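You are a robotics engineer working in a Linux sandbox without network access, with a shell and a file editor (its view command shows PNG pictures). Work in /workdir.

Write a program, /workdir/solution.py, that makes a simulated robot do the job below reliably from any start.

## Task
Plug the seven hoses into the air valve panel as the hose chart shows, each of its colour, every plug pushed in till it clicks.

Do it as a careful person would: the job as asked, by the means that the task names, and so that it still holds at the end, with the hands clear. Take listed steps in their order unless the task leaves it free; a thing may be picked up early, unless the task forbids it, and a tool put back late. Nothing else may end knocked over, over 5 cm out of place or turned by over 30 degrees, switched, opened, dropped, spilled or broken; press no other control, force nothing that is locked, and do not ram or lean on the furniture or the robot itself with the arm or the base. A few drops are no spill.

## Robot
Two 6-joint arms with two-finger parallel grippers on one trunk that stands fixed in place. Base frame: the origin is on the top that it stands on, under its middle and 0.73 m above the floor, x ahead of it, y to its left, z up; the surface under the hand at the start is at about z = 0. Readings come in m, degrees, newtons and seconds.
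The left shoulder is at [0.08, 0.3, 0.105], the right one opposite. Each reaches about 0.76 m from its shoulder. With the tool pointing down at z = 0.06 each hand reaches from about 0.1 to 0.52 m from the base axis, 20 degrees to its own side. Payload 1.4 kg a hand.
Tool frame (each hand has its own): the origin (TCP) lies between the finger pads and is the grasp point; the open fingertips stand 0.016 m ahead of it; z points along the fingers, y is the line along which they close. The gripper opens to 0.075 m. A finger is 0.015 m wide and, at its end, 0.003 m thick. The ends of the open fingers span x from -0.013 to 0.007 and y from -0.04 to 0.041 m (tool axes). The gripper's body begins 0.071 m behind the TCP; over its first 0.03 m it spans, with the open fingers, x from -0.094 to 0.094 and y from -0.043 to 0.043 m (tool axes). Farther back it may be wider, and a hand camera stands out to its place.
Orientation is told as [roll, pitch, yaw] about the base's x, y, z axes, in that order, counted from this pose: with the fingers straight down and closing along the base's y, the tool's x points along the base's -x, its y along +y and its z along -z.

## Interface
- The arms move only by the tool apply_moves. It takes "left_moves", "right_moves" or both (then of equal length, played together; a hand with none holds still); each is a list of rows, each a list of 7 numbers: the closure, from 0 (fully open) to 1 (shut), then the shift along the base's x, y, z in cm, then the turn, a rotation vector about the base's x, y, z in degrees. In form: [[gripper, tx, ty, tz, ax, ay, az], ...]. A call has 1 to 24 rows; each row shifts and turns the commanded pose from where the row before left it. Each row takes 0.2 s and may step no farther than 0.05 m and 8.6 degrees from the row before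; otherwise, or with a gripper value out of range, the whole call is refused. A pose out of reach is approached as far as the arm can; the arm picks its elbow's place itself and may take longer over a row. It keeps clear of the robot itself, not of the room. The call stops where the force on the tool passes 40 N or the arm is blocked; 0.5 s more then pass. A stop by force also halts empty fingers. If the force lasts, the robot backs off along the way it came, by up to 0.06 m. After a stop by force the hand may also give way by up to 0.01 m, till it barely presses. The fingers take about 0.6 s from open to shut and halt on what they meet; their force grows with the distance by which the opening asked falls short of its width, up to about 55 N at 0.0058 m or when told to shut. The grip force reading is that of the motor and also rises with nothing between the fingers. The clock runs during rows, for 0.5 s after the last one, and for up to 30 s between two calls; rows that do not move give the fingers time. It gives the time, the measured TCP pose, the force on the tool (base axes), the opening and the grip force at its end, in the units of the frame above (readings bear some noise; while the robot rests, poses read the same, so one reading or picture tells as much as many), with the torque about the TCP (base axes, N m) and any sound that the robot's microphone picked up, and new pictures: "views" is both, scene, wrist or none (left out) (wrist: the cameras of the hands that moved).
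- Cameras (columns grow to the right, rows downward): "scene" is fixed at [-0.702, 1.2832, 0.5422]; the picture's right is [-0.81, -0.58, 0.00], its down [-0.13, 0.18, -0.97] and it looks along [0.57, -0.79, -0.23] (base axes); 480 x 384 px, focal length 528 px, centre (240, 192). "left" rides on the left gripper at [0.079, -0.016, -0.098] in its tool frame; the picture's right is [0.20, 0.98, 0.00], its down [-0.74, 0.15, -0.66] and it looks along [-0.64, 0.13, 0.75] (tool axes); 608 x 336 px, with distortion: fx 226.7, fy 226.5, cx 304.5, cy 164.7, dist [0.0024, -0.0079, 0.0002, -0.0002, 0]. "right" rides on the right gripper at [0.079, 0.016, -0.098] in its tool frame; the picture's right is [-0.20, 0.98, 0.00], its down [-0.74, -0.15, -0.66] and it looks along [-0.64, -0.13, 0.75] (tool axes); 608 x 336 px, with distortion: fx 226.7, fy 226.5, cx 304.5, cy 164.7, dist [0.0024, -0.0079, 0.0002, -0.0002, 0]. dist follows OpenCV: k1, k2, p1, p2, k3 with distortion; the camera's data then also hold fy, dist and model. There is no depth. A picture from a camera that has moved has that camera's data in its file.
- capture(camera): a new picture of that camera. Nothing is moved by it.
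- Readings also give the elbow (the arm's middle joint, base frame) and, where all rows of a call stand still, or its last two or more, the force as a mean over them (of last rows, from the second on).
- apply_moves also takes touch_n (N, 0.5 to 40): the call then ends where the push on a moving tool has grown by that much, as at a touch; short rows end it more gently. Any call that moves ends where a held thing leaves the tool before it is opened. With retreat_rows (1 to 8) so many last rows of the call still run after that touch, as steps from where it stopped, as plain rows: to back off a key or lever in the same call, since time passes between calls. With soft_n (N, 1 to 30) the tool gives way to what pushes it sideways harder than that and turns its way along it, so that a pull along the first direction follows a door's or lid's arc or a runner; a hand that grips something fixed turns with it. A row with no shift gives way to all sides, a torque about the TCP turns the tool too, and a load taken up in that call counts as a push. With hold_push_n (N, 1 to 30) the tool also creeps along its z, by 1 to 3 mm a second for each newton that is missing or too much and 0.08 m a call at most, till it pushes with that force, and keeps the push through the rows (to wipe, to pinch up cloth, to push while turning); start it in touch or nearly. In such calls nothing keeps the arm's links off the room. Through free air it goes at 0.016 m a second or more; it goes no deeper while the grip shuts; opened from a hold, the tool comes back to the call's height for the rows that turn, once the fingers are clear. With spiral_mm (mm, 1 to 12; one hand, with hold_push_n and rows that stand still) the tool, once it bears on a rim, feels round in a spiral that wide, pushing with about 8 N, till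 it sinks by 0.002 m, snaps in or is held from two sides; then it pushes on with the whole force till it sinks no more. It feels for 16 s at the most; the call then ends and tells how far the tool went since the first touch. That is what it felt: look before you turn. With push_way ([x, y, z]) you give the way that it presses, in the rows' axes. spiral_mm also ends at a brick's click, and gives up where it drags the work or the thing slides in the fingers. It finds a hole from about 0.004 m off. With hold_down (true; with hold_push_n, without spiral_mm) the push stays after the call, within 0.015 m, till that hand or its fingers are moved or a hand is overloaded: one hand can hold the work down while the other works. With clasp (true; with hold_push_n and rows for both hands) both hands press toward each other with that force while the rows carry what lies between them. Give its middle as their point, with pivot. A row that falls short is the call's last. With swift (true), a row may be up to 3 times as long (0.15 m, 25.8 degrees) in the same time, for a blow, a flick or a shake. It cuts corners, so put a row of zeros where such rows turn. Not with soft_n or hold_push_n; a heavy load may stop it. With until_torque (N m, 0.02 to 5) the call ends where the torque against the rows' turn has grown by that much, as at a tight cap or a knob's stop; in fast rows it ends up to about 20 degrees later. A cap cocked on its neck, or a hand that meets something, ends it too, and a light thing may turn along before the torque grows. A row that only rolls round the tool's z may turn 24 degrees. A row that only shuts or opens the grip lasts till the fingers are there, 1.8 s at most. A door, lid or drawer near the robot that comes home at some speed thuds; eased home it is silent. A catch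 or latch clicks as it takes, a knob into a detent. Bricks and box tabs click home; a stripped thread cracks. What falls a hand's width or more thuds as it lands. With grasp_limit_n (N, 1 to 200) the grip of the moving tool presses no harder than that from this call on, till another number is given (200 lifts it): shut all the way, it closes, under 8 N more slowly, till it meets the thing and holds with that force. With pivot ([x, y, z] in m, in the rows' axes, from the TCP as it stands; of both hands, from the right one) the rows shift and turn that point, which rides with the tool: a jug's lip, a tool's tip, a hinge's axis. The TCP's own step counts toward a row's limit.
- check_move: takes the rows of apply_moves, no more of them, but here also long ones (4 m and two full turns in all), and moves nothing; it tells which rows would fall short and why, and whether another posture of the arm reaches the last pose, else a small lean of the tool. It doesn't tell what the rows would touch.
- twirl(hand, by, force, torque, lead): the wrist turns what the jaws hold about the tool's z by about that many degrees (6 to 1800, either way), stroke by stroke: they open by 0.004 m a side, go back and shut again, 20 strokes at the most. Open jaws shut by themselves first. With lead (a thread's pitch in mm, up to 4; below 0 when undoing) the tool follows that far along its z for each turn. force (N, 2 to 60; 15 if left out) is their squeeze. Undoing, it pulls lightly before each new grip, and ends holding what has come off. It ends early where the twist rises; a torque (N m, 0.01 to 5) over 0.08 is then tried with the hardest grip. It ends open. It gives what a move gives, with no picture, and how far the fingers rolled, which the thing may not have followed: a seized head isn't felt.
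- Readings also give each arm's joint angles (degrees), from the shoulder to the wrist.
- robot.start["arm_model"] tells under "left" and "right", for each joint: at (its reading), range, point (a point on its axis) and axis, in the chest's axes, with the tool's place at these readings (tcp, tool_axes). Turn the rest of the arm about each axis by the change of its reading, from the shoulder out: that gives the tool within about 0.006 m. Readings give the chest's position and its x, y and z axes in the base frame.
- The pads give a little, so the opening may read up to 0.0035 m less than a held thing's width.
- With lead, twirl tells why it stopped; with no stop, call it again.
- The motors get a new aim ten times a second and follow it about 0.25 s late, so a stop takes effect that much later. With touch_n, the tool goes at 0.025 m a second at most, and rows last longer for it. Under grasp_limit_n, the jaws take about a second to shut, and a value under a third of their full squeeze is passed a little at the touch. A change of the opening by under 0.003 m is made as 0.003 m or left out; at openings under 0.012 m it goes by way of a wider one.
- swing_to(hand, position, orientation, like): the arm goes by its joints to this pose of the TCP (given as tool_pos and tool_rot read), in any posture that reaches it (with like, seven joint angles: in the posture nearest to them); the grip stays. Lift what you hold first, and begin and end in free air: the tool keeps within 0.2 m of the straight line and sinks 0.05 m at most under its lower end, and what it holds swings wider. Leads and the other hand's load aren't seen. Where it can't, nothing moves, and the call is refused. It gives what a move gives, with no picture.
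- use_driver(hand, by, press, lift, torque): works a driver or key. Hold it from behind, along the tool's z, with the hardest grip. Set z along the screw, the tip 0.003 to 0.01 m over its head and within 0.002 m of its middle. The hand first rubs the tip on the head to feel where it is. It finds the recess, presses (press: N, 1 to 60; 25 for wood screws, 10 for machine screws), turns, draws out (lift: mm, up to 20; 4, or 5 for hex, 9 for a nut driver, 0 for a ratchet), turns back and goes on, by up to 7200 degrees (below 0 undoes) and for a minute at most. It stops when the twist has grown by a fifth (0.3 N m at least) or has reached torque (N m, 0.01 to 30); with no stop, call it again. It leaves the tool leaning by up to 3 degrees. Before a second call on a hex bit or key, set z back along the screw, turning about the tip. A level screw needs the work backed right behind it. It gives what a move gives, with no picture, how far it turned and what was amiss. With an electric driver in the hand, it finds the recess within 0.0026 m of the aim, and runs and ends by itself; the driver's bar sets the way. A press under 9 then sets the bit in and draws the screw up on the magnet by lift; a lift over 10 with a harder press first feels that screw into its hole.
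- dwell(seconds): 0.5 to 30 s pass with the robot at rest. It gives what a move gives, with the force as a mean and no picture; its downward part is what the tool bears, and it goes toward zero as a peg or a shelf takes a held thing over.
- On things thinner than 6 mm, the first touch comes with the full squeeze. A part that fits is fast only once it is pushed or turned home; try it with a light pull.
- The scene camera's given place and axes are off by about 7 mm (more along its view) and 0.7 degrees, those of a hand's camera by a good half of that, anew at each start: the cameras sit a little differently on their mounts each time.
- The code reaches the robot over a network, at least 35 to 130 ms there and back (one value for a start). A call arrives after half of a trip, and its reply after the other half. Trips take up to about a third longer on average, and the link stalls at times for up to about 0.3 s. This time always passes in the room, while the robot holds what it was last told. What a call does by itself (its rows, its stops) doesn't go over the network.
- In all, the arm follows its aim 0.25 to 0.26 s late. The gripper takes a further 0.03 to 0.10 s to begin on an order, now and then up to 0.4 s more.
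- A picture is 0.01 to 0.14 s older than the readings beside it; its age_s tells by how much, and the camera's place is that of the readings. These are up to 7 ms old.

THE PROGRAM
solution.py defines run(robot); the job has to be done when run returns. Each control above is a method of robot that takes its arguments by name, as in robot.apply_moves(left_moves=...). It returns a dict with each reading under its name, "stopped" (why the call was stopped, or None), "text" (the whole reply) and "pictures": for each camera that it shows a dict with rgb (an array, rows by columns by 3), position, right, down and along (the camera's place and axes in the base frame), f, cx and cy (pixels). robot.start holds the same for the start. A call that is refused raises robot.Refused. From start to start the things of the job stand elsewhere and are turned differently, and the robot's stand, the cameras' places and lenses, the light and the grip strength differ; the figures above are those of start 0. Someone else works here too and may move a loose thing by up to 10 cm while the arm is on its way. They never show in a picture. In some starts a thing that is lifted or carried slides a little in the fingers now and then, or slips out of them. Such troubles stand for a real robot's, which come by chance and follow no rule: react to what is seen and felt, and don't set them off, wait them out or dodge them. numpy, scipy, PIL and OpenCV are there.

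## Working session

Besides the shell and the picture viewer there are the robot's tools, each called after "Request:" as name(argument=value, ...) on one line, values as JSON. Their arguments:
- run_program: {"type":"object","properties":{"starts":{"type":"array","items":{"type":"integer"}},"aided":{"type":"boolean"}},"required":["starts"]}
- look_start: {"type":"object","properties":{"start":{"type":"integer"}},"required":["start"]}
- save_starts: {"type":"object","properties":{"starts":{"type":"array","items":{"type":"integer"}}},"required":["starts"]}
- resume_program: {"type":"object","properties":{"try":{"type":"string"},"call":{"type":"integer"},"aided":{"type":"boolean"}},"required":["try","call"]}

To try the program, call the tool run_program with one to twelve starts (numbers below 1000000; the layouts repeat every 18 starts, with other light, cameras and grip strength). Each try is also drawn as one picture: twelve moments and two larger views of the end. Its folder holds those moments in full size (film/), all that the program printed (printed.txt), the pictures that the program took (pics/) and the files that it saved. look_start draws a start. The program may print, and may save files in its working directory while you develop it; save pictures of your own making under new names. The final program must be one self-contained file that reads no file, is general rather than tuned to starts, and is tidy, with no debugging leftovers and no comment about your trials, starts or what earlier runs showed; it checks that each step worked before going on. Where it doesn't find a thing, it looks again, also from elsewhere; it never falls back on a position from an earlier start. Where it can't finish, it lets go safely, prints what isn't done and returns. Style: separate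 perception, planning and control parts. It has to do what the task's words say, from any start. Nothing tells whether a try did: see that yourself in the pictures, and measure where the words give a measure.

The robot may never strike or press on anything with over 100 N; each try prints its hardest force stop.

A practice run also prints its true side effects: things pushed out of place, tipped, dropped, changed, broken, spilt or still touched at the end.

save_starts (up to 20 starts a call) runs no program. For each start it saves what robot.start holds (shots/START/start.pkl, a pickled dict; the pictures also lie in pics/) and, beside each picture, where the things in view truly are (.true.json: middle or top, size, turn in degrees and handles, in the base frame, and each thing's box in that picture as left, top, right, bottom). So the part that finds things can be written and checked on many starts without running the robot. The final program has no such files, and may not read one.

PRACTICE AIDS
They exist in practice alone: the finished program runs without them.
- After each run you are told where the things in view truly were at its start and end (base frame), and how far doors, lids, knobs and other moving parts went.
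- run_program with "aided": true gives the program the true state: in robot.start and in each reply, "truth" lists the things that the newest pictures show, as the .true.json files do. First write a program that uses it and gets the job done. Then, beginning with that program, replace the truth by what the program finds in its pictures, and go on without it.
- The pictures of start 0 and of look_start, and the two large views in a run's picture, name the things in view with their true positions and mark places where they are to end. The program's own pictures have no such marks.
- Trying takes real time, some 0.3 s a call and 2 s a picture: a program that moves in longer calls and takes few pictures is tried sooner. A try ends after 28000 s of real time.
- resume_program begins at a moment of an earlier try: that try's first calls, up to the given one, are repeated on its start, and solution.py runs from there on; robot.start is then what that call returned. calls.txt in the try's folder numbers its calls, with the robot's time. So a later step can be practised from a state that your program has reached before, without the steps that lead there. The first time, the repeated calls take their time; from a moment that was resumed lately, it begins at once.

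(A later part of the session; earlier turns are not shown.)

```bash
cd /workdir && cat src/i_job.py src/g_arm.py
```

```text
# ======================================================================================
# The job
# ======================================================================================

class Job:
    TRIES, ROUNDS = 12, 3

    def __init__(self, robot):
        start = robot.start
        kinematics = {side: Kinematics(side, start["arm_model"][side], start["chest position"]) for side in SIDES}
        mounts = {side: read_pose(start, side).inverse() @ View(start["pictures"][side]).pose for side in SIDES}
        self.robot, self.calibration = robot, Calibration(kinematics, mounts)
        self.world = World(self.calibration)
        self.hands = {side: Hand(Arm(robot, side, self.calibration), self.world) for side in SIDES}
        self.active, self.lost_at = None, None

    # ---------------------------------------------------------------- moving about

    def rest_pose(self, side):
        """A pose for this hand that leaves the panel to the other one and keeps off the hoses."""
        kinematics, soft = self.calibration.kinematics[side], SoftThings(self.world.soft_things())
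        poses = [Pose(np.r_[kinematics.base[:2], 0.19] + 0.22 * heading(swing), leaning(swing, 0.4))
                 for swing in kinematics.sign * np.array([0.8, 1.1, 1.4])]
        return min(poses, key=lambda pose: soft.cost(side, pose, FULL_OPENING, 0.06))

    def use(self, side, things):
        """The hand of that side, after the other one has made room."""
        if self.active not in (None, side):
            self.hands[self.active].travel(self.rest_pose(self.active), things)
        self.active = side
        return self.hands[side]

    def look_from_best(self, choose, things, least):
        """The view from the pose that choose(viewpoints, joints, soft things) likes best, or None."""
        soft, options = SoftThings(things), []
        for side, hand in self.hands.items():
            worth, tool = choose(hand.viewpoints, hand.arm.q, soft)
            options.append((worth * (1.0 if side == self.active else 0.6), side, tool))
        worth, side, tool = max(options, key=lambda option: option[0])
        if worth <= least:
            return None
        hand = self.use(side, things)
        hand.travel(tool, things, FULL_OPENING)
        return hand.look()

    # ---------------------------------------------------------------- finding things

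    def take_in(self, view):
        """Notes the chart in a view and drops the plugs that have gone; returns it without the panel."""
        world = self.world
        view = view.behind(self.calibration.panel, panel_boxes(tuple(world.seated)))
        for dot in find_chart_dots(view, self.calibration.panel):
            world.dot = dot if world.dot is None else (world.dot + dot) / 2
        for plug in list(world.plugs):
            around = plug.pose.p + grid((-0.01, 0, 0.01), (-0.01, 0, 0.01), [0.0])
            if (shows_well(view.of(plug.colour), around).all()
                    and fullness(view, plug.colour, around, 0.004).max() < 0.3):
                world.forget(plug)
        return view

    def on_table(self, points):
        """Which points lie where a plug can lie on the table and be reached."""
        reach = np.linalg.norm(points[:, None, :2] - POSTS[1:, :2], axis=2).min(1)
        return (points[:, 0] > 0.0) & (reach < 0.68) & (self.world.gaps(points) > 0.003)

    def note_lying(self, view):
        for colour in COLOURS:
            for plug in find_lying_plugs(view, colour, self.on_table):
                if plug.score > 0.85:
                    self.world.note(plug)

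    def find_panel(self):
        """Looks over the table with both hands until the panel's edges are matched; returns the views."""
        shots = []
        for swings in ((-0.6,), (-1.1, 0.0), (0.5,)):
            for side, hand in self.hands.items():
                arm = hand.arm
                for swing in np.multiply(swings, arm.kinematics.sign):
                    tool = Pose(np.r_[arm.kinematics.base[:2], 0.14] + 0.3 * heading(swing), leaning(swing, 0.0))
                    hand.run(joint_line(arm.q, arm.kinematics.inverse(tool)))
                    view = arm.picture()
                    shots.append((*search_panel(view.at(self.calibration.camera(side, arm.q))), side, arm.q, view))
                hand.run(joint_line(arm.q, arm.kinematics.inverse(self.rest_pose(side))))
            shots.sort(key=lambda shot: -shot[0])
            self.calibration.place_panel(shots[0][1])
            views, matched = [], 0
            for _, _, side, q, view in shots:
                self.calibration.arm_moved(side, q)
                matched = max(matched, self.calibration.see_panel(side, q, view, ()))
                views.append(view.at(self.calibration.camera(side, q)))
            if shots[0][0] > 150 and matched > 130:
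                return views
        raise Trouble("the valve panel was not found")

    def survey(self, enough, views=(), middle=None):
        """Looks over the table round the panel, or round a point, until enough() or all is seen."""
        places = grid(np.arange(0.06, 0.7, 0.03), np.arange(-0.81, 0.82, 0.03), [BODY_FLAT])
        if middle is None:
            distance = box_distance(self.calibration.panel.local(places), np.r_[PLATE, -1, 1][None])[:, 0]
            weights = np.exp(-(distance / 0.16) ** 2)
        else:
            weights = np.exp(-(np.linalg.norm(places - middle, axis=1) / 0.13) ** 2)
        keep = self.on_table(places) & (weights > 0.02)
        places, weights, views = places[keep], weights[keep], list(views)
        for _ in range(16):
            for view in views:
                self.note_lying(view)
                weights[np.all([shows_well(view, places + shift) for shift in 0.015 * np.r_[np.eye(3), -np.eye(3)]],
                               axis=0)] *= 0.1
            if enough():
                return
            view = self.look_from_best(lambda poses, q, soft: poses.to_cover(places, weights, q, soft),
                                       self.world.soft_things(), 0.2)
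            if view is None:
                return
            views = [self.take_in(view)]

    def scan(self, search, most):
        """Gives the search up to so many views, until it is sure of its plug."""
        world = self.world
        things = world.soft_things() + ([] if search.anchor is None else world.hanging_hose(search.anchor))
        while not search.sure and len(search.views) < most:
            places = search.places[world.gaps(search.places) > 0.002]
            view = self.look_from_best(lambda poses, q, soft: poses.to_inspect(places, search.views, q, soft), things, 0.0)
            if view is None:
                break
            search.add(self.take_in(view))
        return search

    def free_plug(self, colour, anchor):
        """The other plug of the hose that sits in this socket."""
        world = self.world
        reach = HOSE_LENGTHS[colour] - 0.06
        plug = self.scan(PlugSearch(world, colour, world.mouth(anchor), reach, self.lost_at, anchor), 9).plug
        if plug is None:
            raise Stuck(f"the other plug of the hose in socket {anchor} was not found")
        if world.curls.get(anchor) is None:
            world.curls[anchor] = round(np.angle(complex(*(plug.pose.p - world.mouth(anchor))[:2]), deg=True))
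        return plug

    def loose_plugs(self, colour):
        """The plugs to begin a hose with: those of one that has been lost or put down, or else all of the colour."""
        world, place, known = self.world, self.lost_at, self.world.loose(colour)
        self.lost_at = None
        if place is not None and len(known) < 2 * world.unbegun(colour):
            search = self.scan(PlugSearch(world, colour, place, 0.18, place, None), 5)
            for view in search.views:
                self.note_lying(view)
            if search.plug is not None:
                world.note(search.plug)
                return [plug for plug in (search.plug, world.partner(search.plug)) if plug is not None]
            self.survey(lambda: len(world.loose(colour)) > len(known), middle=place)
        if not world.loose(colour):
            self.survey(lambda: world.loose(colour))
        if not world.loose(colour):
            self.lost_at = self.calibration.panel.p
            raise Trouble(f"no loose {colour} plug was found")
        return world.loose(colour)

    def inspect(self):
        """Looks at all seated plugs; those that are missing count as unplugged again."""
        world, unseen, views = self.world, list(self.world.seated), []
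        while unseen and len(views) < 8:
            places = np.array([world.seat(socket).p for socket in unseen]) + BODY_HALF * UP
            view = self.look_from_best(lambda poses, q, soft: poses.to_inspect(places, views, q, soft, 0.3),
                                       world.soft_things(), 0.0)
            if view is None:
                break
            views.append(view)
            for socket in list(unseen):
                shares = [plug_share(view, world.seated[socket].colour, world.seat(socket)) for view in views]
                votes = sum((share > 0.7) - (share < 0.35) for share in shares if share is not None)
                if votes < -1:
                    print(f"The plug in socket {socket} has come out.")
                    del world.seated[socket]
                if votes < -1 or votes > 0:
                    unseen.remove(socket)

    # ---------------------------------------------------------------- plugging

    def pick(self, hose, source, failures):
        """Takes a plug of the hose, the one in the source socket or else a free one; returns the hand."""
        world = self.world
        anchor = next((n for n in world.ends(hose) if n != source), None)
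        if source is not None:
            curl = world.curls.get(source)
            plugs = [Plug(hose.colour, world.seat(source), curl=None if curl is None else heading(math.radians(curl)))]
        else:
            plugs = self.loose_plugs(hose.colour) if anchor is None else [self.free_plug(hose.colour, anchor)]
        world.seated.pop(source, None)
        try:
            _, grasp = Planner(world, hose, failures).grasp(plugs, self.active)
            self.lost_at = (plugs[0] if grasp is None else grasp.plug).pose.p
            if grasp is None:
                raise Stuck(f"no {hose.colour} plug can be reached")
            things = world.soft_things() + ([] if anchor is None else world.hanging_hose(anchor, grasp.plug))
            hand, partner = self.use(grasp.side, things), world.partner(grasp.plug)
            try:
                hand.take(grasp, things) if source is None else hand.unplug(grasp, source, things)
            finally:
                world.forget(grasp.plug, partner)
        except Trouble:
            if source is not None:
                world.seated[source] = hose
            raise
        hand.leash = None if anchor is None else (anchor, grasp.trail.outlet)
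        return hand

    def plug_in(self, hose, source, failures):
        """Brings one plug of the hose into a socket; if that fails, it is put down."""
        world, hand = self.world, self.pick(hose, source, failures)
        planner = Planner(world, hose, failures)
        try:
            insertion = self.bring_home(hand, planner)
        except Trouble:
            hand.put_down(planner.lay_down(hand.side, hand.held, hand.grasp.trail.outlet, hand.arm.tool),
                          world.soft_things())
            self.lost_at = hand.arm.tool.p
            raise
        world.seated[insertion.socket], world.curls[insertion.socket], self.lost_at = hose, insertion.curl, None
        if insertion.landing is not None:
            self.lost_at = 0.75 * insertion.landing + 0.25 * world.mouth(insertion.socket)

    def bring_home(self, hand, planner):
        """Stands the held plug upright, if need be, and inserts it; returns the insertion."""
        things, swivels = self.world.soft_things(), 0
        for _ in range(6):
            cost, insertion = planner.insertion(hand.side, hand.held, hand.grasp.trail, hand.arm.q)
            swivel_cost, swivel = planner.swivel(hand.side, hand.held, hand.grasp.trail, hand.arm.q)
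            if swivel_cost < cost and swivels < 3:
                swivels += 1
                hand.stand_up(swivel, things)
            elif insertion is None:
                break
            elif hand.insert(insertion, things):
                return insertion
        raise Trouble("the plug could not be brought upright")

    def is_done(self, hose):
        return sorted(self.world.ends(hose)) == sorted(hose.sockets)

    def connect(self, hose):
        """Plugs one hose in at both ends, trying anew after any trouble."""
        world, failures, setbacks = self.world, 0, 0
        if any(world.seated.get(socket, hose) != hose for socket in hose.sockets):
            return
        while failures < self.TRIES and not self.is_done(hose):
            ends = world.ends(hose)
            source = next((n for n in ends if (n not in hose.sockets if len(ends) == 2 else setbacks > 2)), None)
            if ends and self.lost_at is None:
                self.lost_at = world.mouth(ends[0])
            try:
                if any(hand.arm.pops for hand in self.hands.values()):
                    for hand in self.hands.values():
                        hand.arm.pops = 0
                    self.inspect()
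                else:
                    self.plug_in(hose, source, failures)
                    setbacks = 0
            except Trouble as trouble:
                failures += 1
                setbacks = (setbacks + (3 if isinstance(trouble, Stuck) else 1)) * bool(world.ends(hose))
                print(f"Hose {hose.sockets[0]}-{hose.sockets[1]}: {trouble}; trying again.")
                self.let_go()
        self.lost_at = None

    def let_go(self):
        """Opens and lifts a hand that has been left down among the things."""
        if self.active is not None and self.hands[self.active].arm.tool.p[2] < 0.1:
            with contextlib.suppress(Trouble):
                self.hands[self.active].release()

    def prepare(self):
        for side, hand in self.hands.items():
            self.calibration.see_fingers(side, View(self.robot.start["pictures"][side]), hand.arm.width)
        views = [self.take_in(view) for view in self.find_panel()]
        for side, hand in self.hands.items():
            lens = View(self.robot.start["pictures"][side]).at(self.calibration.mount(side))
            hand.viewpoints = Viewpoints(self.world, side, lens.cut_off(gripper_horizon(lens, side, FULL_OPENING)))
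        self.survey(lambda: all(len(self.world.loose(colour)) >= 2 * [hose.colour for hose in CHART].count(colour)
                                for colour in COLOURS), views)

    def run(self):
        self.prepare()
        for _ in range(self.ROUNDS):
            for hose in CHART:
                self.connect(hose)
            with contextlib.suppress(Trouble):
                self.inspect()
            if all(map(self.is_done, CHART)):
                return

    def finish(self):
        """Takes the hands away and tells what is not done."""
        self.let_go()
        for side, hand in self.hands.items():
            for _ in range(2):
                with contextlib.suppress(Trouble):
                    hand.travel(self.rest_pose(side), self.world.soft_things())
                    break
        for hose in CHART:
            if not self.is_done(hose):
                print(f"Not done: the {hose.colour} hose from socket {hose.sockets[0]} to {hose.sockets[1]}.")
        if all(map(self.is_done, CHART)):
            print("All seven hoses are plugged in.")


def run(robot):
    job = Job(robot)
    try:
        job.run()
    except Trouble as trouble:
        print(f"Stopped: {trouble}.")
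    job.finish()


# ======================================================================================
# Control
# ======================================================================================

class Trouble(Exception):
    """A step has not worked out."""


class Stuck(Trouble):
    """Another try at the same step would fare no better."""


class NoWay(Trouble):
    """A move was not begun, as it is out of reach or not free."""


def read_pose(reply, side):
    R = Rotation.from_euler("xyz", reply[side + "_tool_rot"], degrees=True).as_matrix()
    return Pose(np.array(reply[side + "_tool_pos"]), R @ np.diag([-1.0, 1.0, -1.0]))


def line(start, end, step=0.03, angle=0.11):
    """Poses on the straight way to the end, without the start."""
    twist = start.twist_to(end)
    count = max(1, math.ceil(np.linalg.norm(twist[:3]) / step), math.ceil(np.linalg.norm(twist[3:]) / angle))
    return [start.moved(twist * k / count) for k in range(1, count + 1)]


class Arm:
    """Moves one tool to true poses; each joint is led by as much as its friction holds it back."""

    FRICTION = np.array([0.39, 0.88, 0.92, 0.72, 0.53, 0.54])
    STIFFNESS = np.radians([80.0, 80.0, 80.0, 10.0, 10.0, 10.0])
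    SHOULDER = np.eye(6)[1]

    def __init__(self, robot, side, calibration):
        self.robot, self.side, self.calibration = robot, side, calibration
        self.kinematics = calibration.kinematics[side]
        self.lead, self.load, self.closure = np.zeros(6), np.zeros(6), 0.0
        self.clicks = self.pops = 0
        self._read(robot.start)
        self.goal = self.q

    def _read(self, reply):
        self.reply = reply
        self.q = self.kinematics.inverse(read_pose(reply, self.side))
        self.width = reply[self.side + "_grip_width"]
        self.force = np.array(reply[self.side + "_contact_force"])
        self.clicks += "snap" in reply["text"] or "click" in reply["text"]
        self.pops += "pop" in reply["text"]
        self.calibration.arm_moved(self.side, self.q)

    @property
    def tool(self):
        return self.calibration.tool(self.side, self.q)

    def _rows(self, path, loads, eagerness):
        """Rows that lead the joints along a path, with the aim and the lead that they end on."""
        rows, lead, last = [], self.lead, self.goal
        aim = self.kinematics.forward(last + lead + self.load)
        for q, load in zip(path, loads):
            lead = np.clip(lead + eagerness * (q - last), -self.FRICTION, self.FRICTION)
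            last = q
            for pose in line(aim, self.kinematics.forward(q + lead + load), 0.048, 0.145):
                twist = aim.twist_to(pose)
                rows.append([self.closure, *(twist[:3] * 100), *np.degrees(twist[3:])])
                aim = pose
        return rows, lead

    def load_for(self, q, point, force):
        """How far the joints' aims must lie ahead for the tool to press with a force at a point."""
        _, at, axes = self.kinematics.chain(q)
        return np.cross(axes, point - at) @ force / self.STIFFNESS

    def send(self, rows, **options):
        moves = {self.side + "_moves": [[float(v) for v in row] for row in rows]}
        try:
            self._read(self.robot.apply_moves(**moves, **options))
        except self.robot.Refused as refusal:
            raise Trouble(f"a move was refused: {refusal}") from refusal
        return self.reply

    def still(self, count=1):
        return [[self.closure, 0, 0, 0, 0, 0, 0]] * count

    def follow(self, path, loads=None, rest=2, touching=False, eagerness=8, **options):
        """Runs through joint readings; returns why it was stopped, or None.

        In free air it starts from where the arm is; in touch, from where it was last aimed.
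        """
        if not touching:
            self.goal = self.q
        loads = [np.zeros(6)] * len(path) if loads is None else loads
        rows, self.lead = self._rows(path, loads, eagerness)
        rows += self.still(rest)
        self.goal, self.load = path[-1], loads[-1]
        for first in range(0, len(rows), 24):
            stopped = self.send(rows[first:first + 24], **options)["stopped"]
            if stopped:
                self.goal, self.load = self.q, np.zeros(6)
                if "now the measured one" in stopped:
                    self.lead = np.zeros(6)
                return stopped
        return None

    def arrives(self):
        """Whether the tool is near where it was last sent, if need be after a short wait."""
        for wait in (3, 0):
            twist = self.kinematics.forward(self.q).twist_to(self.kinematics.forward(self.goal))
            if np.linalg.norm(twist[:3]) < 0.025 and np.linalg.norm(twist[3:]) < 0.14:
                return True
            if wait:
                self.send(self.still(wait))
        return False

    def dip_way(self, point):
        """How a point of the tool moves for each degree that the shoulder alone lowers it."""
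        _, at, axes = self.kinematics.chain(self.q)
        return np.cross(axes[1], point - at[1]) * math.pi / 180

    def dip(self, point, depth, force, touching=False):
        """Lowers a point by the shoulder alone, with the other joints at ease, so that it keeps its way."""
        start = self.goal if touching else self.q
        step = self.SHOULDER * (depth / -self.dip_way(point)[2] + self.load_for(self.q, point, -force * UP))
        self.follow([start + step * share for share in (0.2, 0.5, 1)], [(self.SHOULDER - 1) * self.lead] * 3,
                    rest=1, touching=touching, eagerness=1e4)

    def rise(self, point, height):
        """Ends a dip and lifts the point by this much."""
        shoulder = self.q + height / self.dip_way(point)[2]
        self.follow([np.where(self.SHOULDER, shoulder, self.goal)], [self.load], rest=1, touching=True, eagerness=1e4)

    def nudge(self, point, twist):
        """Shifts and turns a point a little before a dip, with as few joints reversing as can be."""
        _, at, axes = self.kinematics.chain(self.q)
        weights, way = np.diag([1, 1, 0.35, 0.02, 0.02, 0.005]), self.dip_way(point)
        weights[:2, 2] = -way[:2] / way[2]
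        effect = math.pi / 180 * weights @ np.vstack([np.cross(axes, point - at).T, axes.T])
        doubt, options = (effect ** 2).sum(0), []
        for used in grid(*[(0, 1)] * 6):
            step = np.linalg.solve((effect * used).T @ (effect * used) + np.diag(0.06 * doubt),
                                   (effect * used).T @ weights @ twist)
            turning = np.abs(np.sign(step) - self.lead / self.FRICTION) * used
            options.append((((effect @ step - weights @ twist) ** 2).sum()
                            + doubt @ (0.06 * step ** 2 + 0.01 * turning ** 2 + 0.015 * used), step * used))
        step = min(options, key=lambda option: option[0])[1]
        self.follow([self.q + step], [-self.lead * (step == 0)], rest=1, eagerness=1e4)

    def grip(self, opening, force=200):
        self.closure = 1 - opening / FULL_OPENING
        self.send(self.still(), grasp_limit_n=force)

    def picture(self):
        """What the hand's camera shows past the gripper, posed in the tool frame."""
        view = View(self.robot.capture(camera=self.side)["pictures"][self.side]).at(self.calibration.mount(self.side))
        return view.cut_off(gripper_horizon(view, self.side, self.width))
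```

```bash
cd /workdir && cat src/f_plan.py
```

```text
# ======================================================================================
# Planning: ways, viewpoints, grasps and insertions
# ======================================================================================

def joint_line(start, end, step=7.0):
    """Joint readings on the straight way to the end, without the start."""
    count = math.ceil(np.abs(end - start).max() / step)
    return [start + (end - start) * k / count for k in range(1, count + 1)]


def raised(kinematics, q, level, berth):
    """Joint readings with the tool at least this high and this far from the robot's posts, as nearly as the arm can."""
    tool = kinematics.forward(q)
    away = (tool.p - POSTS[:, :3]) * (1, 1, 0)
    shift = np.maximum(0.0, berth - np.linalg.norm(away, axis=1)) @ unit(away)
    if tool.p[2] > level - 0.01 and not shift.any():
        return q
    out = heading(-kinematics.sign * math.radians(q[0]))
    for lean, inward in sorted(grid(np.arange(0, 0.9, 0.15), np.arange(0, 0.2, 0.025)).tolist(),
                               key=lambda option: option[0] + 12 * option[1]):
        lifted = kinematics.inverse(Pose(np.r_[tool.p[:2], max(level, tool.p[2])] + shift - inward * out,
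                                         turn(np.cross(out, UP) * lean) @ tool.R))
        if lifted is not None and kinematics.margin(lifted) > 1:
            return lifted
    return q


def tautness(slack):
    """What it costs to leave a hose no more than this much slack."""
    return (max(0.0, 0.09 - slack) / 0.035) ** 2


def plan_route(world, soft, side, start, end, opening, held, leash, lift):
    """The joint path that lifts, crosses and lowers the hand with the least risk, or None.

    leash is the socket of the held plug's hose and the side on which it leaves the fingers; lift is
    the least level of the crossing.
    """
    calibration, options = world.calibration, {}
    kinematics = calibration.kinematics[side]
    allowed = min(0.0, *(world.clearance(side, calibration.tool(side, q), opening) for q in (start, end))) - 0.004
    for berth, level in itertools.product((0.0, 0.24), np.maximum((0.0, 0.075, 0.1, 0.13, 0.17, 0.21, 0.26), lift)):
        stops = [start, raised(kinematics, start, level, berth), raised(kinematics, end, level, berth), end]
        if np.array(stops).tobytes() in options:
            continue
        path = [q for a, b in zip(stops, stops[1:]) for q in joint_line(a, b)] or [end]
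        checked = [q for a, b in zip(stops, stops[1:]) for q in joint_line(a, b, 4.0)][:-1]
        cost, least = 0.03 * len(checked), 1.0
        for q in checked:
            tool = calibration.tool(side, q)
            gap = world.clearance(side, tool, opening)
            if held is not None:
                gap = min(gap, world.gaps((tool @ held).apply([UP * STEM_END]))[0] - 0.004)
            if leash is not None:
                cost += 0.2 * tautness(world.held_slack(leash[0], tool, held, leash[1]))
            cost += 3 * max(0.0, 1 - gap / 0.02) ** 2 + 0.3 * soft.cost(side, tool, opening, 0.02)
            least = min(least, gap)
        options[np.array(stops).tobytes()] = (cost if least > allowed else np.inf, path)
    cost, path = min(options.values(), key=lambda option: option[0])
    return path if cost < np.inf else None


class Viewpoints:
    """Poses of one hand from which to look, and the choice of the next one."""

    def __init__(self, world, side, lens):
        """lens is a view from this hand, with the open fingers cut out."""
        self.world, self.side = world, side
        self.lens, self.tools, joints = lens.at(Pose(np.zeros(3), np.eye(3))), [], []
        kinematics = world.calibration.kinematics[side]
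        for swing, reach, z, roll, lean in grid(kinematics.sign * np.radians(np.arange(-78, 91, 12)),
                                                np.arange(0.15, 0.5, 0.055), (0.11, 0.15, 0.21), np.radians((-90, -45, 0, 45, 90)), (0.0, 0.45)):
            R = leaning(swing, lean) @ turn(UP * roll)
            tool = Pose(np.r_[kinematics.base[:2], z] + reach * heading(swing), R)
            q = kinematics.inverse(tool)
            if q is not None and kinematics.margin(q) > 0 and kinematics.body_margin(tool) > 3:
                self.tools.append(tool)
                joints.append(q)
        cameras = [tool @ world.calibration.mount(side) for tool in self.tools]
        self.joints, self.eyes = np.array(joints), np.array([camera.p for camera in cameras])
        self.axes = np.array([camera.R for camera in cameras])

    def sight(self, points):
        """For each pose and point: whether it is in the picture, and the ray to it."""
        rays = points - self.eyes[:, None]
        return self.lens.shows(rays @ self.axes, border=20), rays

    def best(self, gains, q, soft):
        """The best worth and pose among those that are free, given what each would show."""
        worth = gains / (1 + np.abs(self.joints - q)[:, :5].max(1) / 120 + np.abs(self.joints - q)[:, 5] / 300)
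        best = (0.0, None)
        for k in np.argsort(-worth)[:400]:
            tool = self.tools[k]
            if worth[k] <= best[0]:
                break
            if (self.world.calibration.margin(self.side, tool) > 3
                    and self.world.clearance(self.side, tool, FULL_OPENING) > 0.02):
                value = worth[k] / (1 + 4 * soft.cost(self.side, tool, FULL_OPENING, 0.02))
                best = max(best, (value, tool), key=lambda option: option[0])
        return best

    def to_cover(self, points, weights, q, soft):
        """The pose that shows the most of these places on the table."""
        shown, rays = self.sight(points)
        steep = np.linalg.norm(rays, axis=2) < np.minimum(0.36, -2.0 * rays[..., 2])
        return self.best((shown & steep) @ weights, q, soft)

    def to_inspect(self, points, views, q, soft, near=0.2):
        """The pose that shows these points from near by and from a new side."""
        shown, rays = self.sight(points)
        gains = shown * np.minimum(1, near / np.linalg.norm(rays, axis=2)) ** 2
        for view in views:
            parallax = np.linalg.norm(unit(rays) - unit(points - view.pose.p), axis=2)
            gains *= np.where(view.shows(points), np.minimum(1, parallax / 0.8), 1)
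        panel, boxes = self.world.calibration.panel, panel_boxes(tuple(self.world.seated))
        boxes = boxes[box_distance(panel.local(points), boxes).min(0, initial=1.0) > 0]
        for k in np.nonzero(gains.any(1))[0]:
            gains[k] *= first_hit(boxes, panel.local(self.eyes[k]), rays[k] @ panel.R) > 0.98
        return self.best(gains.sum(1), q, soft)


# How a hose leaves a held plug: on which side of the tool's x, and, if known, by how many degrees
# about the plug's axis the way that it curls is turned from the fingers' closing line.
Trail = collections.namedtuple("Trail", "outlet curl")


@dataclass
class Grasp:
    """A way to take a plug: with which hand, along which line, from what opening, and how it then lies in the tool."""
    side: str
    plug: Plug
    closing: np.ndarray
    opening: float
    held: Pose
    trail: Trail

    @property
    def tool(self):
        return tool_for(self.plug.pose.p, self.plug.axis, self.closing, self.held)


@dataclass
class Insertion:
    """How a plug goes into a socket.

    A hose's first plug is brought in low from the outset, so that the other one trails to the landing.
    curl is the heading in degrees towards which the hose will then bend.
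    """
    socket: int
    closing: np.ndarray
    curl: int = None
    outset: Pose = None
    landing: np.ndarray = None

    def tool(self, world, held, height=BODY_HALF - STEM_END):
        """The tool's pose with the plug's tip this high over the socket's mouth."""
        return tool_for(world.mouth(self.socket) + UP * (height + STEM_END), -UP, self.closing, held)

    def lookout(self, world, held):
        """The pose from which the plug and the socket are looked at before the plug is set down."""
        return self.tool(world, held, 0.014).shifted(0.005 * self.closing)


class MouthSearch:
    """The odds of where a socket's mouth truly is, given where the plug's tip has missed it."""

    def __init__(self, seen):
        self.places = seen + grid(*[np.arange(-4, 4.1, 0.25) * MM] * 2, [0.0])
        self.odds = self.bell(seen, 0.0008) + 0.08 * self.bell(seen, 0.002)

    def bell(self, middle, width):
        return np.exp(-0.5 * (np.linalg.norm((self.places - middle)[:, :2], axis=1) / width) ** 2)

    def missed(self, place):
        self.odds *= 1 - 0.93 * np.minimum(1, 1.3 * self.bell(place, 0.0008))

    def best(self):
        size = math.isqrt(len(self.odds))
        return self.places[cv2.GaussianBlur(self.odds.reshape(size, size), (0, 0), 2.5).argmax()]


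# A place on a wall for a plug's tip and the level direction in which the stem points there, in the panel's frame.
Spot = collections.namedtuple("Spot", "place inward inner")


def spots_along(walls, height, inner):
    return [Spot(np.r_[place, height], heading(math.radians(wall[4])), inner) for wall in walls
            for place in np.linspace(wall[:2], wall[2:4], 1 + math.ceil(np.linalg.norm(wall[2:4] - wall[:2]) / 0.025))]


@dataclass
class Swivel:
    """A turn of the plug between the pads until it points down, while a wall holds its tip back."""
    spot: Spot
    sense: int
    slope: float
    angle: float

    def inward(self, world):
        return world.calibration.panel.R @ self.spot.inward

    def pose(self, world, held, share, gap=0.0):
        """The tool's pose, the plug in the tool and its tip when this share of the turn is done."""
        inward, slope = self.inward(world), self.slope + share * (math.pi / 2 - self.slope)
        sin, cos = math.sin(slope), math.cos(slope)
        off = max(STEM_RADIUS * sin, 0.0068 * sin - (STEM_END - BODY_HALF) * cos) + gap
        tip = world.calibration.panel.apply(self.spot.place) - inward * off + UP * STEM_RADIUS * cos
        held, axis = swivelled(held, (1 - share) * hold_angle(held) + share * self.angle), inward * cos - UP * sin
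        return tool_for(tip - STEM_END * axis, axis, self.sense * skew(UP) @ inward, held), held, tip


class Planner:
    """Chooses how to bring the next plug of a hose into a socket.

    A hose is begun at an outer socket, so that its other plug comes to lie on free table; where its own
    sockets do not serve, the first plug waits in another one and is moved last. Each choice comes with a
    cost; failures add chance to the costs, so that a new try differs from one that failed.
    """

    NO_LANDING, WAITING, FETCHING, WINDING, END_ON = 15.0, 3.0, 30.0, 8.0, 6.0
    # The slopes in degrees at which a plug's swivel can begin, with their costs.
    SLOPES = {14: 3.0, 25: 1.0, 40: 1.0, 55: 1.0, 70: 1.0}
    SPOTS = spots_along(OUTER_WALLS, 0.012, False) + spots_along(INNER_WALLS, 0.015, True)

    def __init__(self, world, hose, failures=0):
        self.world, self.hose, self.length = world, hose, HOSE_LENGTHS[hose.colour]
        self.random, self.failures = np.random.default_rng(failures), failures
        self.soft, self.anchor = SoftThings(world.soft_things()), next(iter(world.ends(hose)), None)
        self.sockets = [n for n in hose.sockets if n not in world.seated]
        if self.anchor is None:
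            outer = [n for n in OUTER_SOCKETS if n not in world.seated
                     and min(np.linalg.norm(SOCKETS[n] - SOCKETS[m]) for m in hose.sockets) < self.length - 0.11]
            own = [n for n in outer if n in hose.sockets]
            serve = min(map(self.socket_cost, own), default=np.inf) <= 2 * self.WAITING + 2
            self.sockets = own if serve else outer or self.sockets

    def pose_cost(self, side, tool, opening, soft, squeeze=0.0):
        """What speaks against a pose; it may lie by the squeeze too low."""
        margin = min(self.world.calibration.margin(side, tool), self.world.calibration.kinematics[side].body_margin(tool))
        if margin < 3:
            return np.inf
        clearance = self.world.clearance(side, tool.shifted(1.5 * squeeze * UP), opening) - 0.5 * squeeze
        if clearance < 0:
            return np.inf
        return (max(0.0, 1 - margin / 12) + max(0.0, 1 - clearance / 0.005) + soft.cost(side, tool, opening)
                + 0.3 * min(self.failures, 4) * self.random.random())

    def leash_cost(self, tool, held, outlet):
        slack = 1.0 if self.anchor is None else self.world.held_slack(self.anchor, tool, held, outlet)
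        return tautness(slack) if slack > 0.035 else np.inf

    def winding_cost(self, side, start, end, outlet):
        """What it costs if a move between these joint readings winds the hose round the fingers."""
        if self.anchor is None:
            return 0.0
        tools = map(self.world.calibration.kinematics[side].forward, [start] + joint_line(start, end, 12.0))
        angles = [np.angle(complex(*(self.world.mouth(self.anchor) - tool.p)[:2]) / complex(*outlet * tool.R[:2, 0]))
                  for tool in tools]
        return self.WINDING * (abs(np.unwrap(angles)[-1]) > math.pi)

    def crowding(self, place, radius):
        return np.clip(1 - np.linalg.norm(self.soft.points - place, axis=1) / radius, 0, 1) @ self.soft.weights

    def landing_cost(self, place, way):
        """How hard it would be to take the hose's free plug and insert it, if it came to rest here from this way."""
        edge = box_distance(self.world.calibration.panel.local([place]), np.r_[PLATE, -1, 1][None])[0, 0]
        if edge < 0 or self.world.chart_gap(place[None])[0] < 0.06:
            return np.inf
        if self.length < SHORT_HOSE:
            axis, angles, play, room = -UP, (40,), 0.015, 0.025
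        else:
            axis, angles, play, room = unit(way - 0.2 * UP), (170, 150, 10), 0.03, 0.05
        cost = 3 * max(0.0, 1 - edge / room) + self.crowding(place, 0.06) / 4
        for aside in (-play, play):
            centre = place * (1, 1, 0) + aside * np.cross(UP, way) + UP * max(0.01, -STEM_END * axis[2])
            options = [self.NO_LANDING]
            for side, sign, degrees in itertools.product(SIDES, (1, -1), angles):
                tool = tool_for(centre, axis, sign * np.cross(UP, way), holding(math.radians(degrees), END_HOLD))
                taking = self.pose_cost(side, tool, PICK_OPENING, self.soft, 0.005) if tool.R[2, 2] < 0 else np.inf
                if taking < min(options):
                    options.append(taking + self.ending_cost(side, degrees, Trail(1 if degrees > 90 else -1, None)))
            cost += min(options) / 2
        return cost

    def free_landings(self):
        """Where the hose's free plug may come to rest: costs and places."""
        mouth, options = self.world.mouth(self.anchor) * (1, 1, 0), []
        seated = np.reshape([self.world.mouth(n) * (1, 1, 0) - mouth
                             for n in self.world.seated if n != self.anchor], (-1, 3))
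        spans = [HANGING_SPAN] if self.length < SHORT_HOSE else np.arange(self.length - TRAIL_SLACK, 0.12, -0.045)
        for angle, span in grid(np.radians(np.arange(0, 360, 15)), spans):
            way = heading(angle)
            across = np.linalg.norm(seated - np.outer(np.clip(seated @ way, 0, span), way), axis=1)
            place = mouth + span * way + UP * 0.01
            options.append((self.landing_cost(place, way) + 30 * (spans[0] - span)
                            + np.clip(1.5 - across / 0.03, 0, 1).sum(), place))
        return [option for option in options if option[0] < np.inf]

    @functools.cache
    def landings(self, curl):
        """The same, best first, for a hose that curls towards this heading."""
        def strain(place):
            way = unit((place - self.world.mouth(self.anchor)) * (1, 1, 0))
            return 0.0 if curl is None else math.acos(np.clip(way @ heading(math.radians(curl)), -1, 1))

        return sorted(((cost + (strain(place) / CURL_PLAY[self.hose.colour]) ** 2, place)
                       for cost, place in self.free_landings), key=lambda option: option[0])

    def best_landing(self, curl):
        return min([self.NO_LANDING] + [cost for cost, _ in self.landings(curl)])

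    @functools.cache
    def sequel(self, socket):
        """The planner for the hose's other plug once this one is in the socket."""
        world = copy.copy(self.world)
        world.seated = {**world.seated, socket: self.hose}
        return Planner(world, self.hose, self.failures)

    def laid_out(self, side, held, insertion, tool):
        """The insertion with the best outset and landing for a hand now at this pose, with their cost."""
        mouth, base = self.world.mouth(insertion.socket), self.world.calibration.kinematics[side].base
        best = (np.inf, insertion)
        for cost, place in self.sequel(insertion.socket).landings(insertion.curl):
            out = (place - mouth) * (1, 1, 0)
            cost += 2 * np.linalg.norm(place - tool.p)
            for beyond in (0.07, 0.04, 0.015, -0.01) if cost < best[0] else ():
                centre = place + (beyond + max(0.0, 0.125 - np.linalg.norm(out))) * unit(out) + UP * 0.075
                swing = np.angle(complex(*(centre - base)[:2]) / complex(*(mouth - base)[:2]))
                for lean in (0.0, 0.3, -0.3):
                    axis = turn(lean * unit(np.cross(centre - base, UP))) @ -UP
                    outset = tool_for(centre, axis, turn(UP * swing) @ insertion.closing, held)
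                    total = cost + 15 * (0.07 - beyond) + abs(lean) + self.pose_cost(side, outset, 0.013, self.soft)
                    if total < best[0]:
                        best = (total, replace(insertion, outset=outset, landing=place))
        return best

    @functools.cache
    def socket_cost(self, socket, curl=None):
        """What the rest of the hose will cost once this plug is in the socket and curls towards this heading."""
        if self.anchor is None:
            return self.sequel(socket).best_landing(curl) + self.WAITING * (socket not in self.hose.sockets)
        return sum(min(self.reach_cost(side, self.anchor) + self.reach_cost(side, last) for side in SIDES)
                   for last in self.sockets if last != socket)

    def reach_cost(self, side, socket):
        margin = max(self.world.calibration.margin(side, Insertion(socket, heading(angle)).tool(
            self.world, holding(1.2, END_HOLD), 0.02)) for angle in np.arange(12) * math.pi / 6)
        return min(self.NO_LANDING, max(0.0, 15 - margin) ** 2 / 50)

    def lay_down(self, side, held, outlet, tool):
        """The pose over free table at which a hand that is now at this pose had best let go of a plug, or None."""
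        planner = self.sequel(min(self.sockets, key=self.socket_cost)) if self.anchor is None else self
        landings = planner.landings(self.world.curls.get(self.anchor))
        best = (np.inf, None)
        for (cost, place), angle in itertools.product(landings[:8], np.radians(np.arange(0, 360, 30))):
            pose = Pose(place + 0.06 * UP, leaning(angle, 0.0))
            cost += (self.pose_cost(side, pose, PICK_OPENING, self.soft) + self.leash_cost(pose, held, outlet)
                     + 2 * np.linalg.norm(place - tool.p) + 0.2 * np.linalg.norm(turn_between(tool.R, pose.R)))
            best = min(best, (cost, pose), key=lambda option: option[0])
        return best[1]

    def distance_cost(self, place):
        """What it costs to bring a plug from this place to the best of the sockets."""
        costs = np.array([self.socket_cost(socket) for socket in self.sockets])
        return (5 * np.linalg.norm([self.world.mouth(socket) - place for socket in self.sockets], axis=1)
                + costs - costs.min()).min()

    @functools.cache
    def seatings(self, side, degrees, outlet):
        """The same as seatings_of for a plug that is held by its end at this angle."""
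        return self.seatings_of(side, holding(math.radians(degrees), END_HOLD), outlet)

    def seatings_of(self, side, held, outlet):
        """The cost, the socket and the closing line's heading of each pose that pushes this held plug home."""
        options, kinematics = [], self.world.calibration.kinematics[side]
        slant = 6 * max(0.0, abs(hold_angle(held) - math.radians(80)) - math.radians(10))
        for socket, degrees in itertools.product(self.sockets, range(0, 360, 15)):
            tool = Insertion(socket, heading(math.radians(degrees))).tool(self.world, held)
            if self.world.calibration.margin(side, tool.shifted(0.03 * UP)) < 2:
                continue
            cost = self.pose_cost(side, tool, 0.025, self.soft) + self.leash_cost(tool, held, outlet)
            if cost < np.inf:
                _, at, axes = kinematics.chain(kinematics.inverse(tool))
                levers = np.cross(axes[3:], self.world.mouth(socket) - at[3:])[:, 2]
                options.append((cost + slant + (np.linalg.norm(levers) / 0.07) ** 2, socket, degrees))
        return options

    def insertions(self, seatings, curl):
        """The insertions for these seatings, with costs that include the rest of the hose."""
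        for cost, socket, degrees in seatings:
            insertion = Insertion(socket, heading(math.radians(degrees)), None if curl is None else (degrees - curl) % 360)
            yield cost + self.socket_cost(socket, insertion.curl), insertion

    @functools.cache
    def insertion_cost(self, side, degrees, trail):
        if not UPRIGHT[0] < math.radians(degrees) < UPRIGHT[1]:
            return np.inf
        return min((cost for cost, _ in self.insertions(self.seatings(side, degrees, trail.outlet), trail.curl)),
                   default=np.inf)

    def insertion(self, side, held, trail, q):
        """The best insertion from these joint readings, with its cost."""
        kinematics, best, options = self.world.calibration.kinematics[side], (np.inf, np.inf, None), []
        if not is_upright(held, 0.12):
            return best[1:]
        for cost, insertion in self.insertions(self.seatings_of(side, held, trail.outlet), trail.curl):
            goal = kinematics.inverse(insertion.tool(self.world, held))
            options.append((cost + ((goal[5] - q[5]) / 150) ** 2 + self.winding_cost(side, q, goal, trail.outlet),
                            cost, insertion))
        options.sort(key=lambda option: option[0])
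        for socket in self.sockets:
            for total, cost, insertion in [option for option in options if option[2].socket == socket][:3]:
                if self.anchor is None:
                    extra, insertion = self.laid_out(side, held, insertion, kinematics.forward(q))
                    total += min(extra, self.NO_LANDING) - self.sequel(socket).best_landing(insertion.curl)
                best = min(best, (total, cost, insertion), key=lambda option: option[0])
        return best[1:]

    @functools.cache
    def stance_cost(self, side, spot, sense, slope, degrees, outlet):
        """The cost of standing before a spot with the plug at this slope and at this angle in the tool."""
        swivel = Swivel(self.SPOTS[spot], sense, math.radians(slope), 0.0)
        tool, held, _ = swivel.pose(self.world, holding(math.radians(degrees), END_HOLD), 0.0, 0.007 * (slope < 90))
        if tool.R[2, 2] > -0.5 or self.world.calibration.margin(side, tool.shifted(0.03 * UP)) < 2:
            return np.inf
        if self.world.gaps((tool @ held).apply(np.outer((-0.02, -0.01, 0.0, 0.01), UP))).min() < BODY_FLAT:
            return np.inf
        return (self.pose_cost(side, tool, 0.013, self.soft) + 0.5 * max(0.0, 0.9 + tool.R[2, 2]) / 0.1
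                + 0.5 * self.leash_cost(tool, held, outlet))

    def swivels(self, side, degrees, trail):
        """All ways to stand a plug upright that lies at this angle in the tool; costs include the insertion."""
        options = []
        for end, (index, spot) in itertools.product((60, 70, 80, 90), enumerate(self.SPOTS)):
            sense, swing = int(np.sign(degrees - end)), abs(degrees - end)
            for slope, cost in self.SLOPES.items():
                cost += self.insertion_cost(side, end, trail)
                if swing >= 15 and cost < np.inf and not (slope >= 70 and swing >= 45):
                    cost += self.stance_cost(side, index, sense, slope, degrees, trail.outlet)
                    if cost < np.inf:
                        cost += (self.stance_cost(side, index, sense, 90, end, trail.outlet) + self.spot_cost(index)
                                 + 0.02 * max(0, swing + slope - 115))
                        options.append((cost, Swivel(spot, sense, math.radians(slope), math.radians(end))))
        return [option for option in options if option[0] < np.inf]

    @functools.cache
    def spot_cost(self, spot):
        """What the way from a spot costs; at an inner one, a hose's first plug would drag the other onto the panel."""
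        place, _, inner = self.SPOTS[spot]
        return 0.6 * self.distance_cost(self.world.calibration.panel.apply(place)) + 3 * (inner and self.anchor is None)

    def swivel(self, side, held, trail, q):
        """The best swivel from these joint readings, with its cost."""
        calibration, best = self.world.calibration, (np.inf, np.inf, None)
        degrees = 5 * round(math.degrees(hold_angle(held)) / 5)
        for cost, swivel in sorted(self.swivels(side, degrees, trail), key=lambda option: option[0]):
            start = calibration.kinematics[side].inverse(swivel.pose(self.world, held, 0.0)[0])
            if start is None or cost > best[0]:
                continue
            total = cost + (np.abs(start - q).max() / 150) ** 2 + self.winding_cost(side, q, start, trail.outlet)
            tools = (swivel.pose(self.world, held, share)[0] for share in np.linspace(0, 1, 6))
            if total < best[0] and all(calibration.margin(side, tool) > 1
                                       and self.world.clearance(side, tool, 0.013) > -0.001 for tool in tools):
                best = (total, cost, swivel)
        return best[1:]

    @functools.cache
    def ending_cost(self, side, degrees, trail):
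        direct = self.insertion_cost(side, degrees, trail)
        return min([direct] + [cost for cost, _ in self.swivels(side, degrees, trail)])

    def grasps(self, plug, squeeze, opening):
        """All ways to take the plug, with their costs."""
        hose = [] if self.anchor is None else self.world.hanging_hose(self.anchor, plug)
        soft, curl, options = SoftThings(self.world.soft_things(plug) + hose), self.world.curl(plug), []
        back = -plug.axis if self.anchor is None else 0.5 * unit(self.world.outlet(self.anchor) - plug.rear) - plug.axis
        for degrees, spin in itertools.product(range(-30, 211, 10), np.radians(np.arange(0, 360, 10))):
            closing = plug.pose.R @ heading(spin)
            held = holding(math.radians(degrees), STEEP_HOLD if plug.is_steep else END_HOLD)
            tool = tool_for(plug.pose.p, plug.axis, closing, held)
            if tool.R[2, 2] > -0.5:
                continue
            turned = None if curl is None else 15 * round(
                math.degrees(math.atan2(curl @ np.cross(plug.axis, closing), curl @ closing)) / 15)
            grasp = functools.partial(Grasp, plug=plug, closing=closing, opening=opening, held=held,
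                                      trail=Trail(1 if back @ tool.R[:, 0] > 0 else -1, turned))
            lean = (1 + tool.R[2, 2]) * (3 if self.anchor is None or plug.is_steep else 7) + 0.5 * abs(closing[2])
            end_on = self.END_ON * math.exp(-((degrees - 126) / 30) ** 2) * (not plug.lies_flat)
            for side in SIDES:
                cost = self.pose_cost(side, tool, opening, soft, squeeze)
                for height in (0.02, 0.045) if cost < np.inf else ():
                    cost += 0.3 * self.pose_cost(side, tool.shifted(height * approach_way(plug, tool)), opening, soft)
                if cost < np.inf:
                    options.append((cost + lean + end_on - 0.7 * (opening == WIDE_OPENING), degrees, grasp(side)))
        return options

    def grasp(self, plugs, active):
        """The best grasp on any of the plugs, with its cost; the active side is preferred.

        At worst it only serves to fetch the plug and to lay it down where it is easier to take.
        """
        best = (np.inf, None)
        usual = (WIDE_OPENING, PICK_OPENING) if self.anchor is not None and plugs[0].is_steep else (PICK_OPENING,)
        least = 0.0055 * (min(plug.pose.p[2] for plug in plugs) < 0.016)
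        for squeeze, openings in ((least, usual), (0.009, (PICK_OPENING,)), (0.009, (NARROW_OPENING,))):
            options = [(cost + distance + 0.4 * (grasp.side != active), degrees, grasp)
                       for plug in plugs for distance in [self.distance_cost(plug.pose.p)] for opening in openings
                       for cost, degrees, grasp in self.grasps(plug, squeeze, opening)]
            for cost, degrees, grasp in sorted(options, key=lambda option: option[0]):
                if cost < best[0]:
                    rest = min(self.ending_cost(grasp.side, degrees, grasp.trail), self.FETCHING)
                    best = min(best, (cost + rest, grasp), key=lambda option: option[0])
            if best[0] < self.FETCHING:
                break
        return best


def approach_way(plug, tool):
    """The direction from which the open fingers come to a plug."""
    return unit(UP - 2 * tool.R[:, 2]) if plug.is_steep else UP
```

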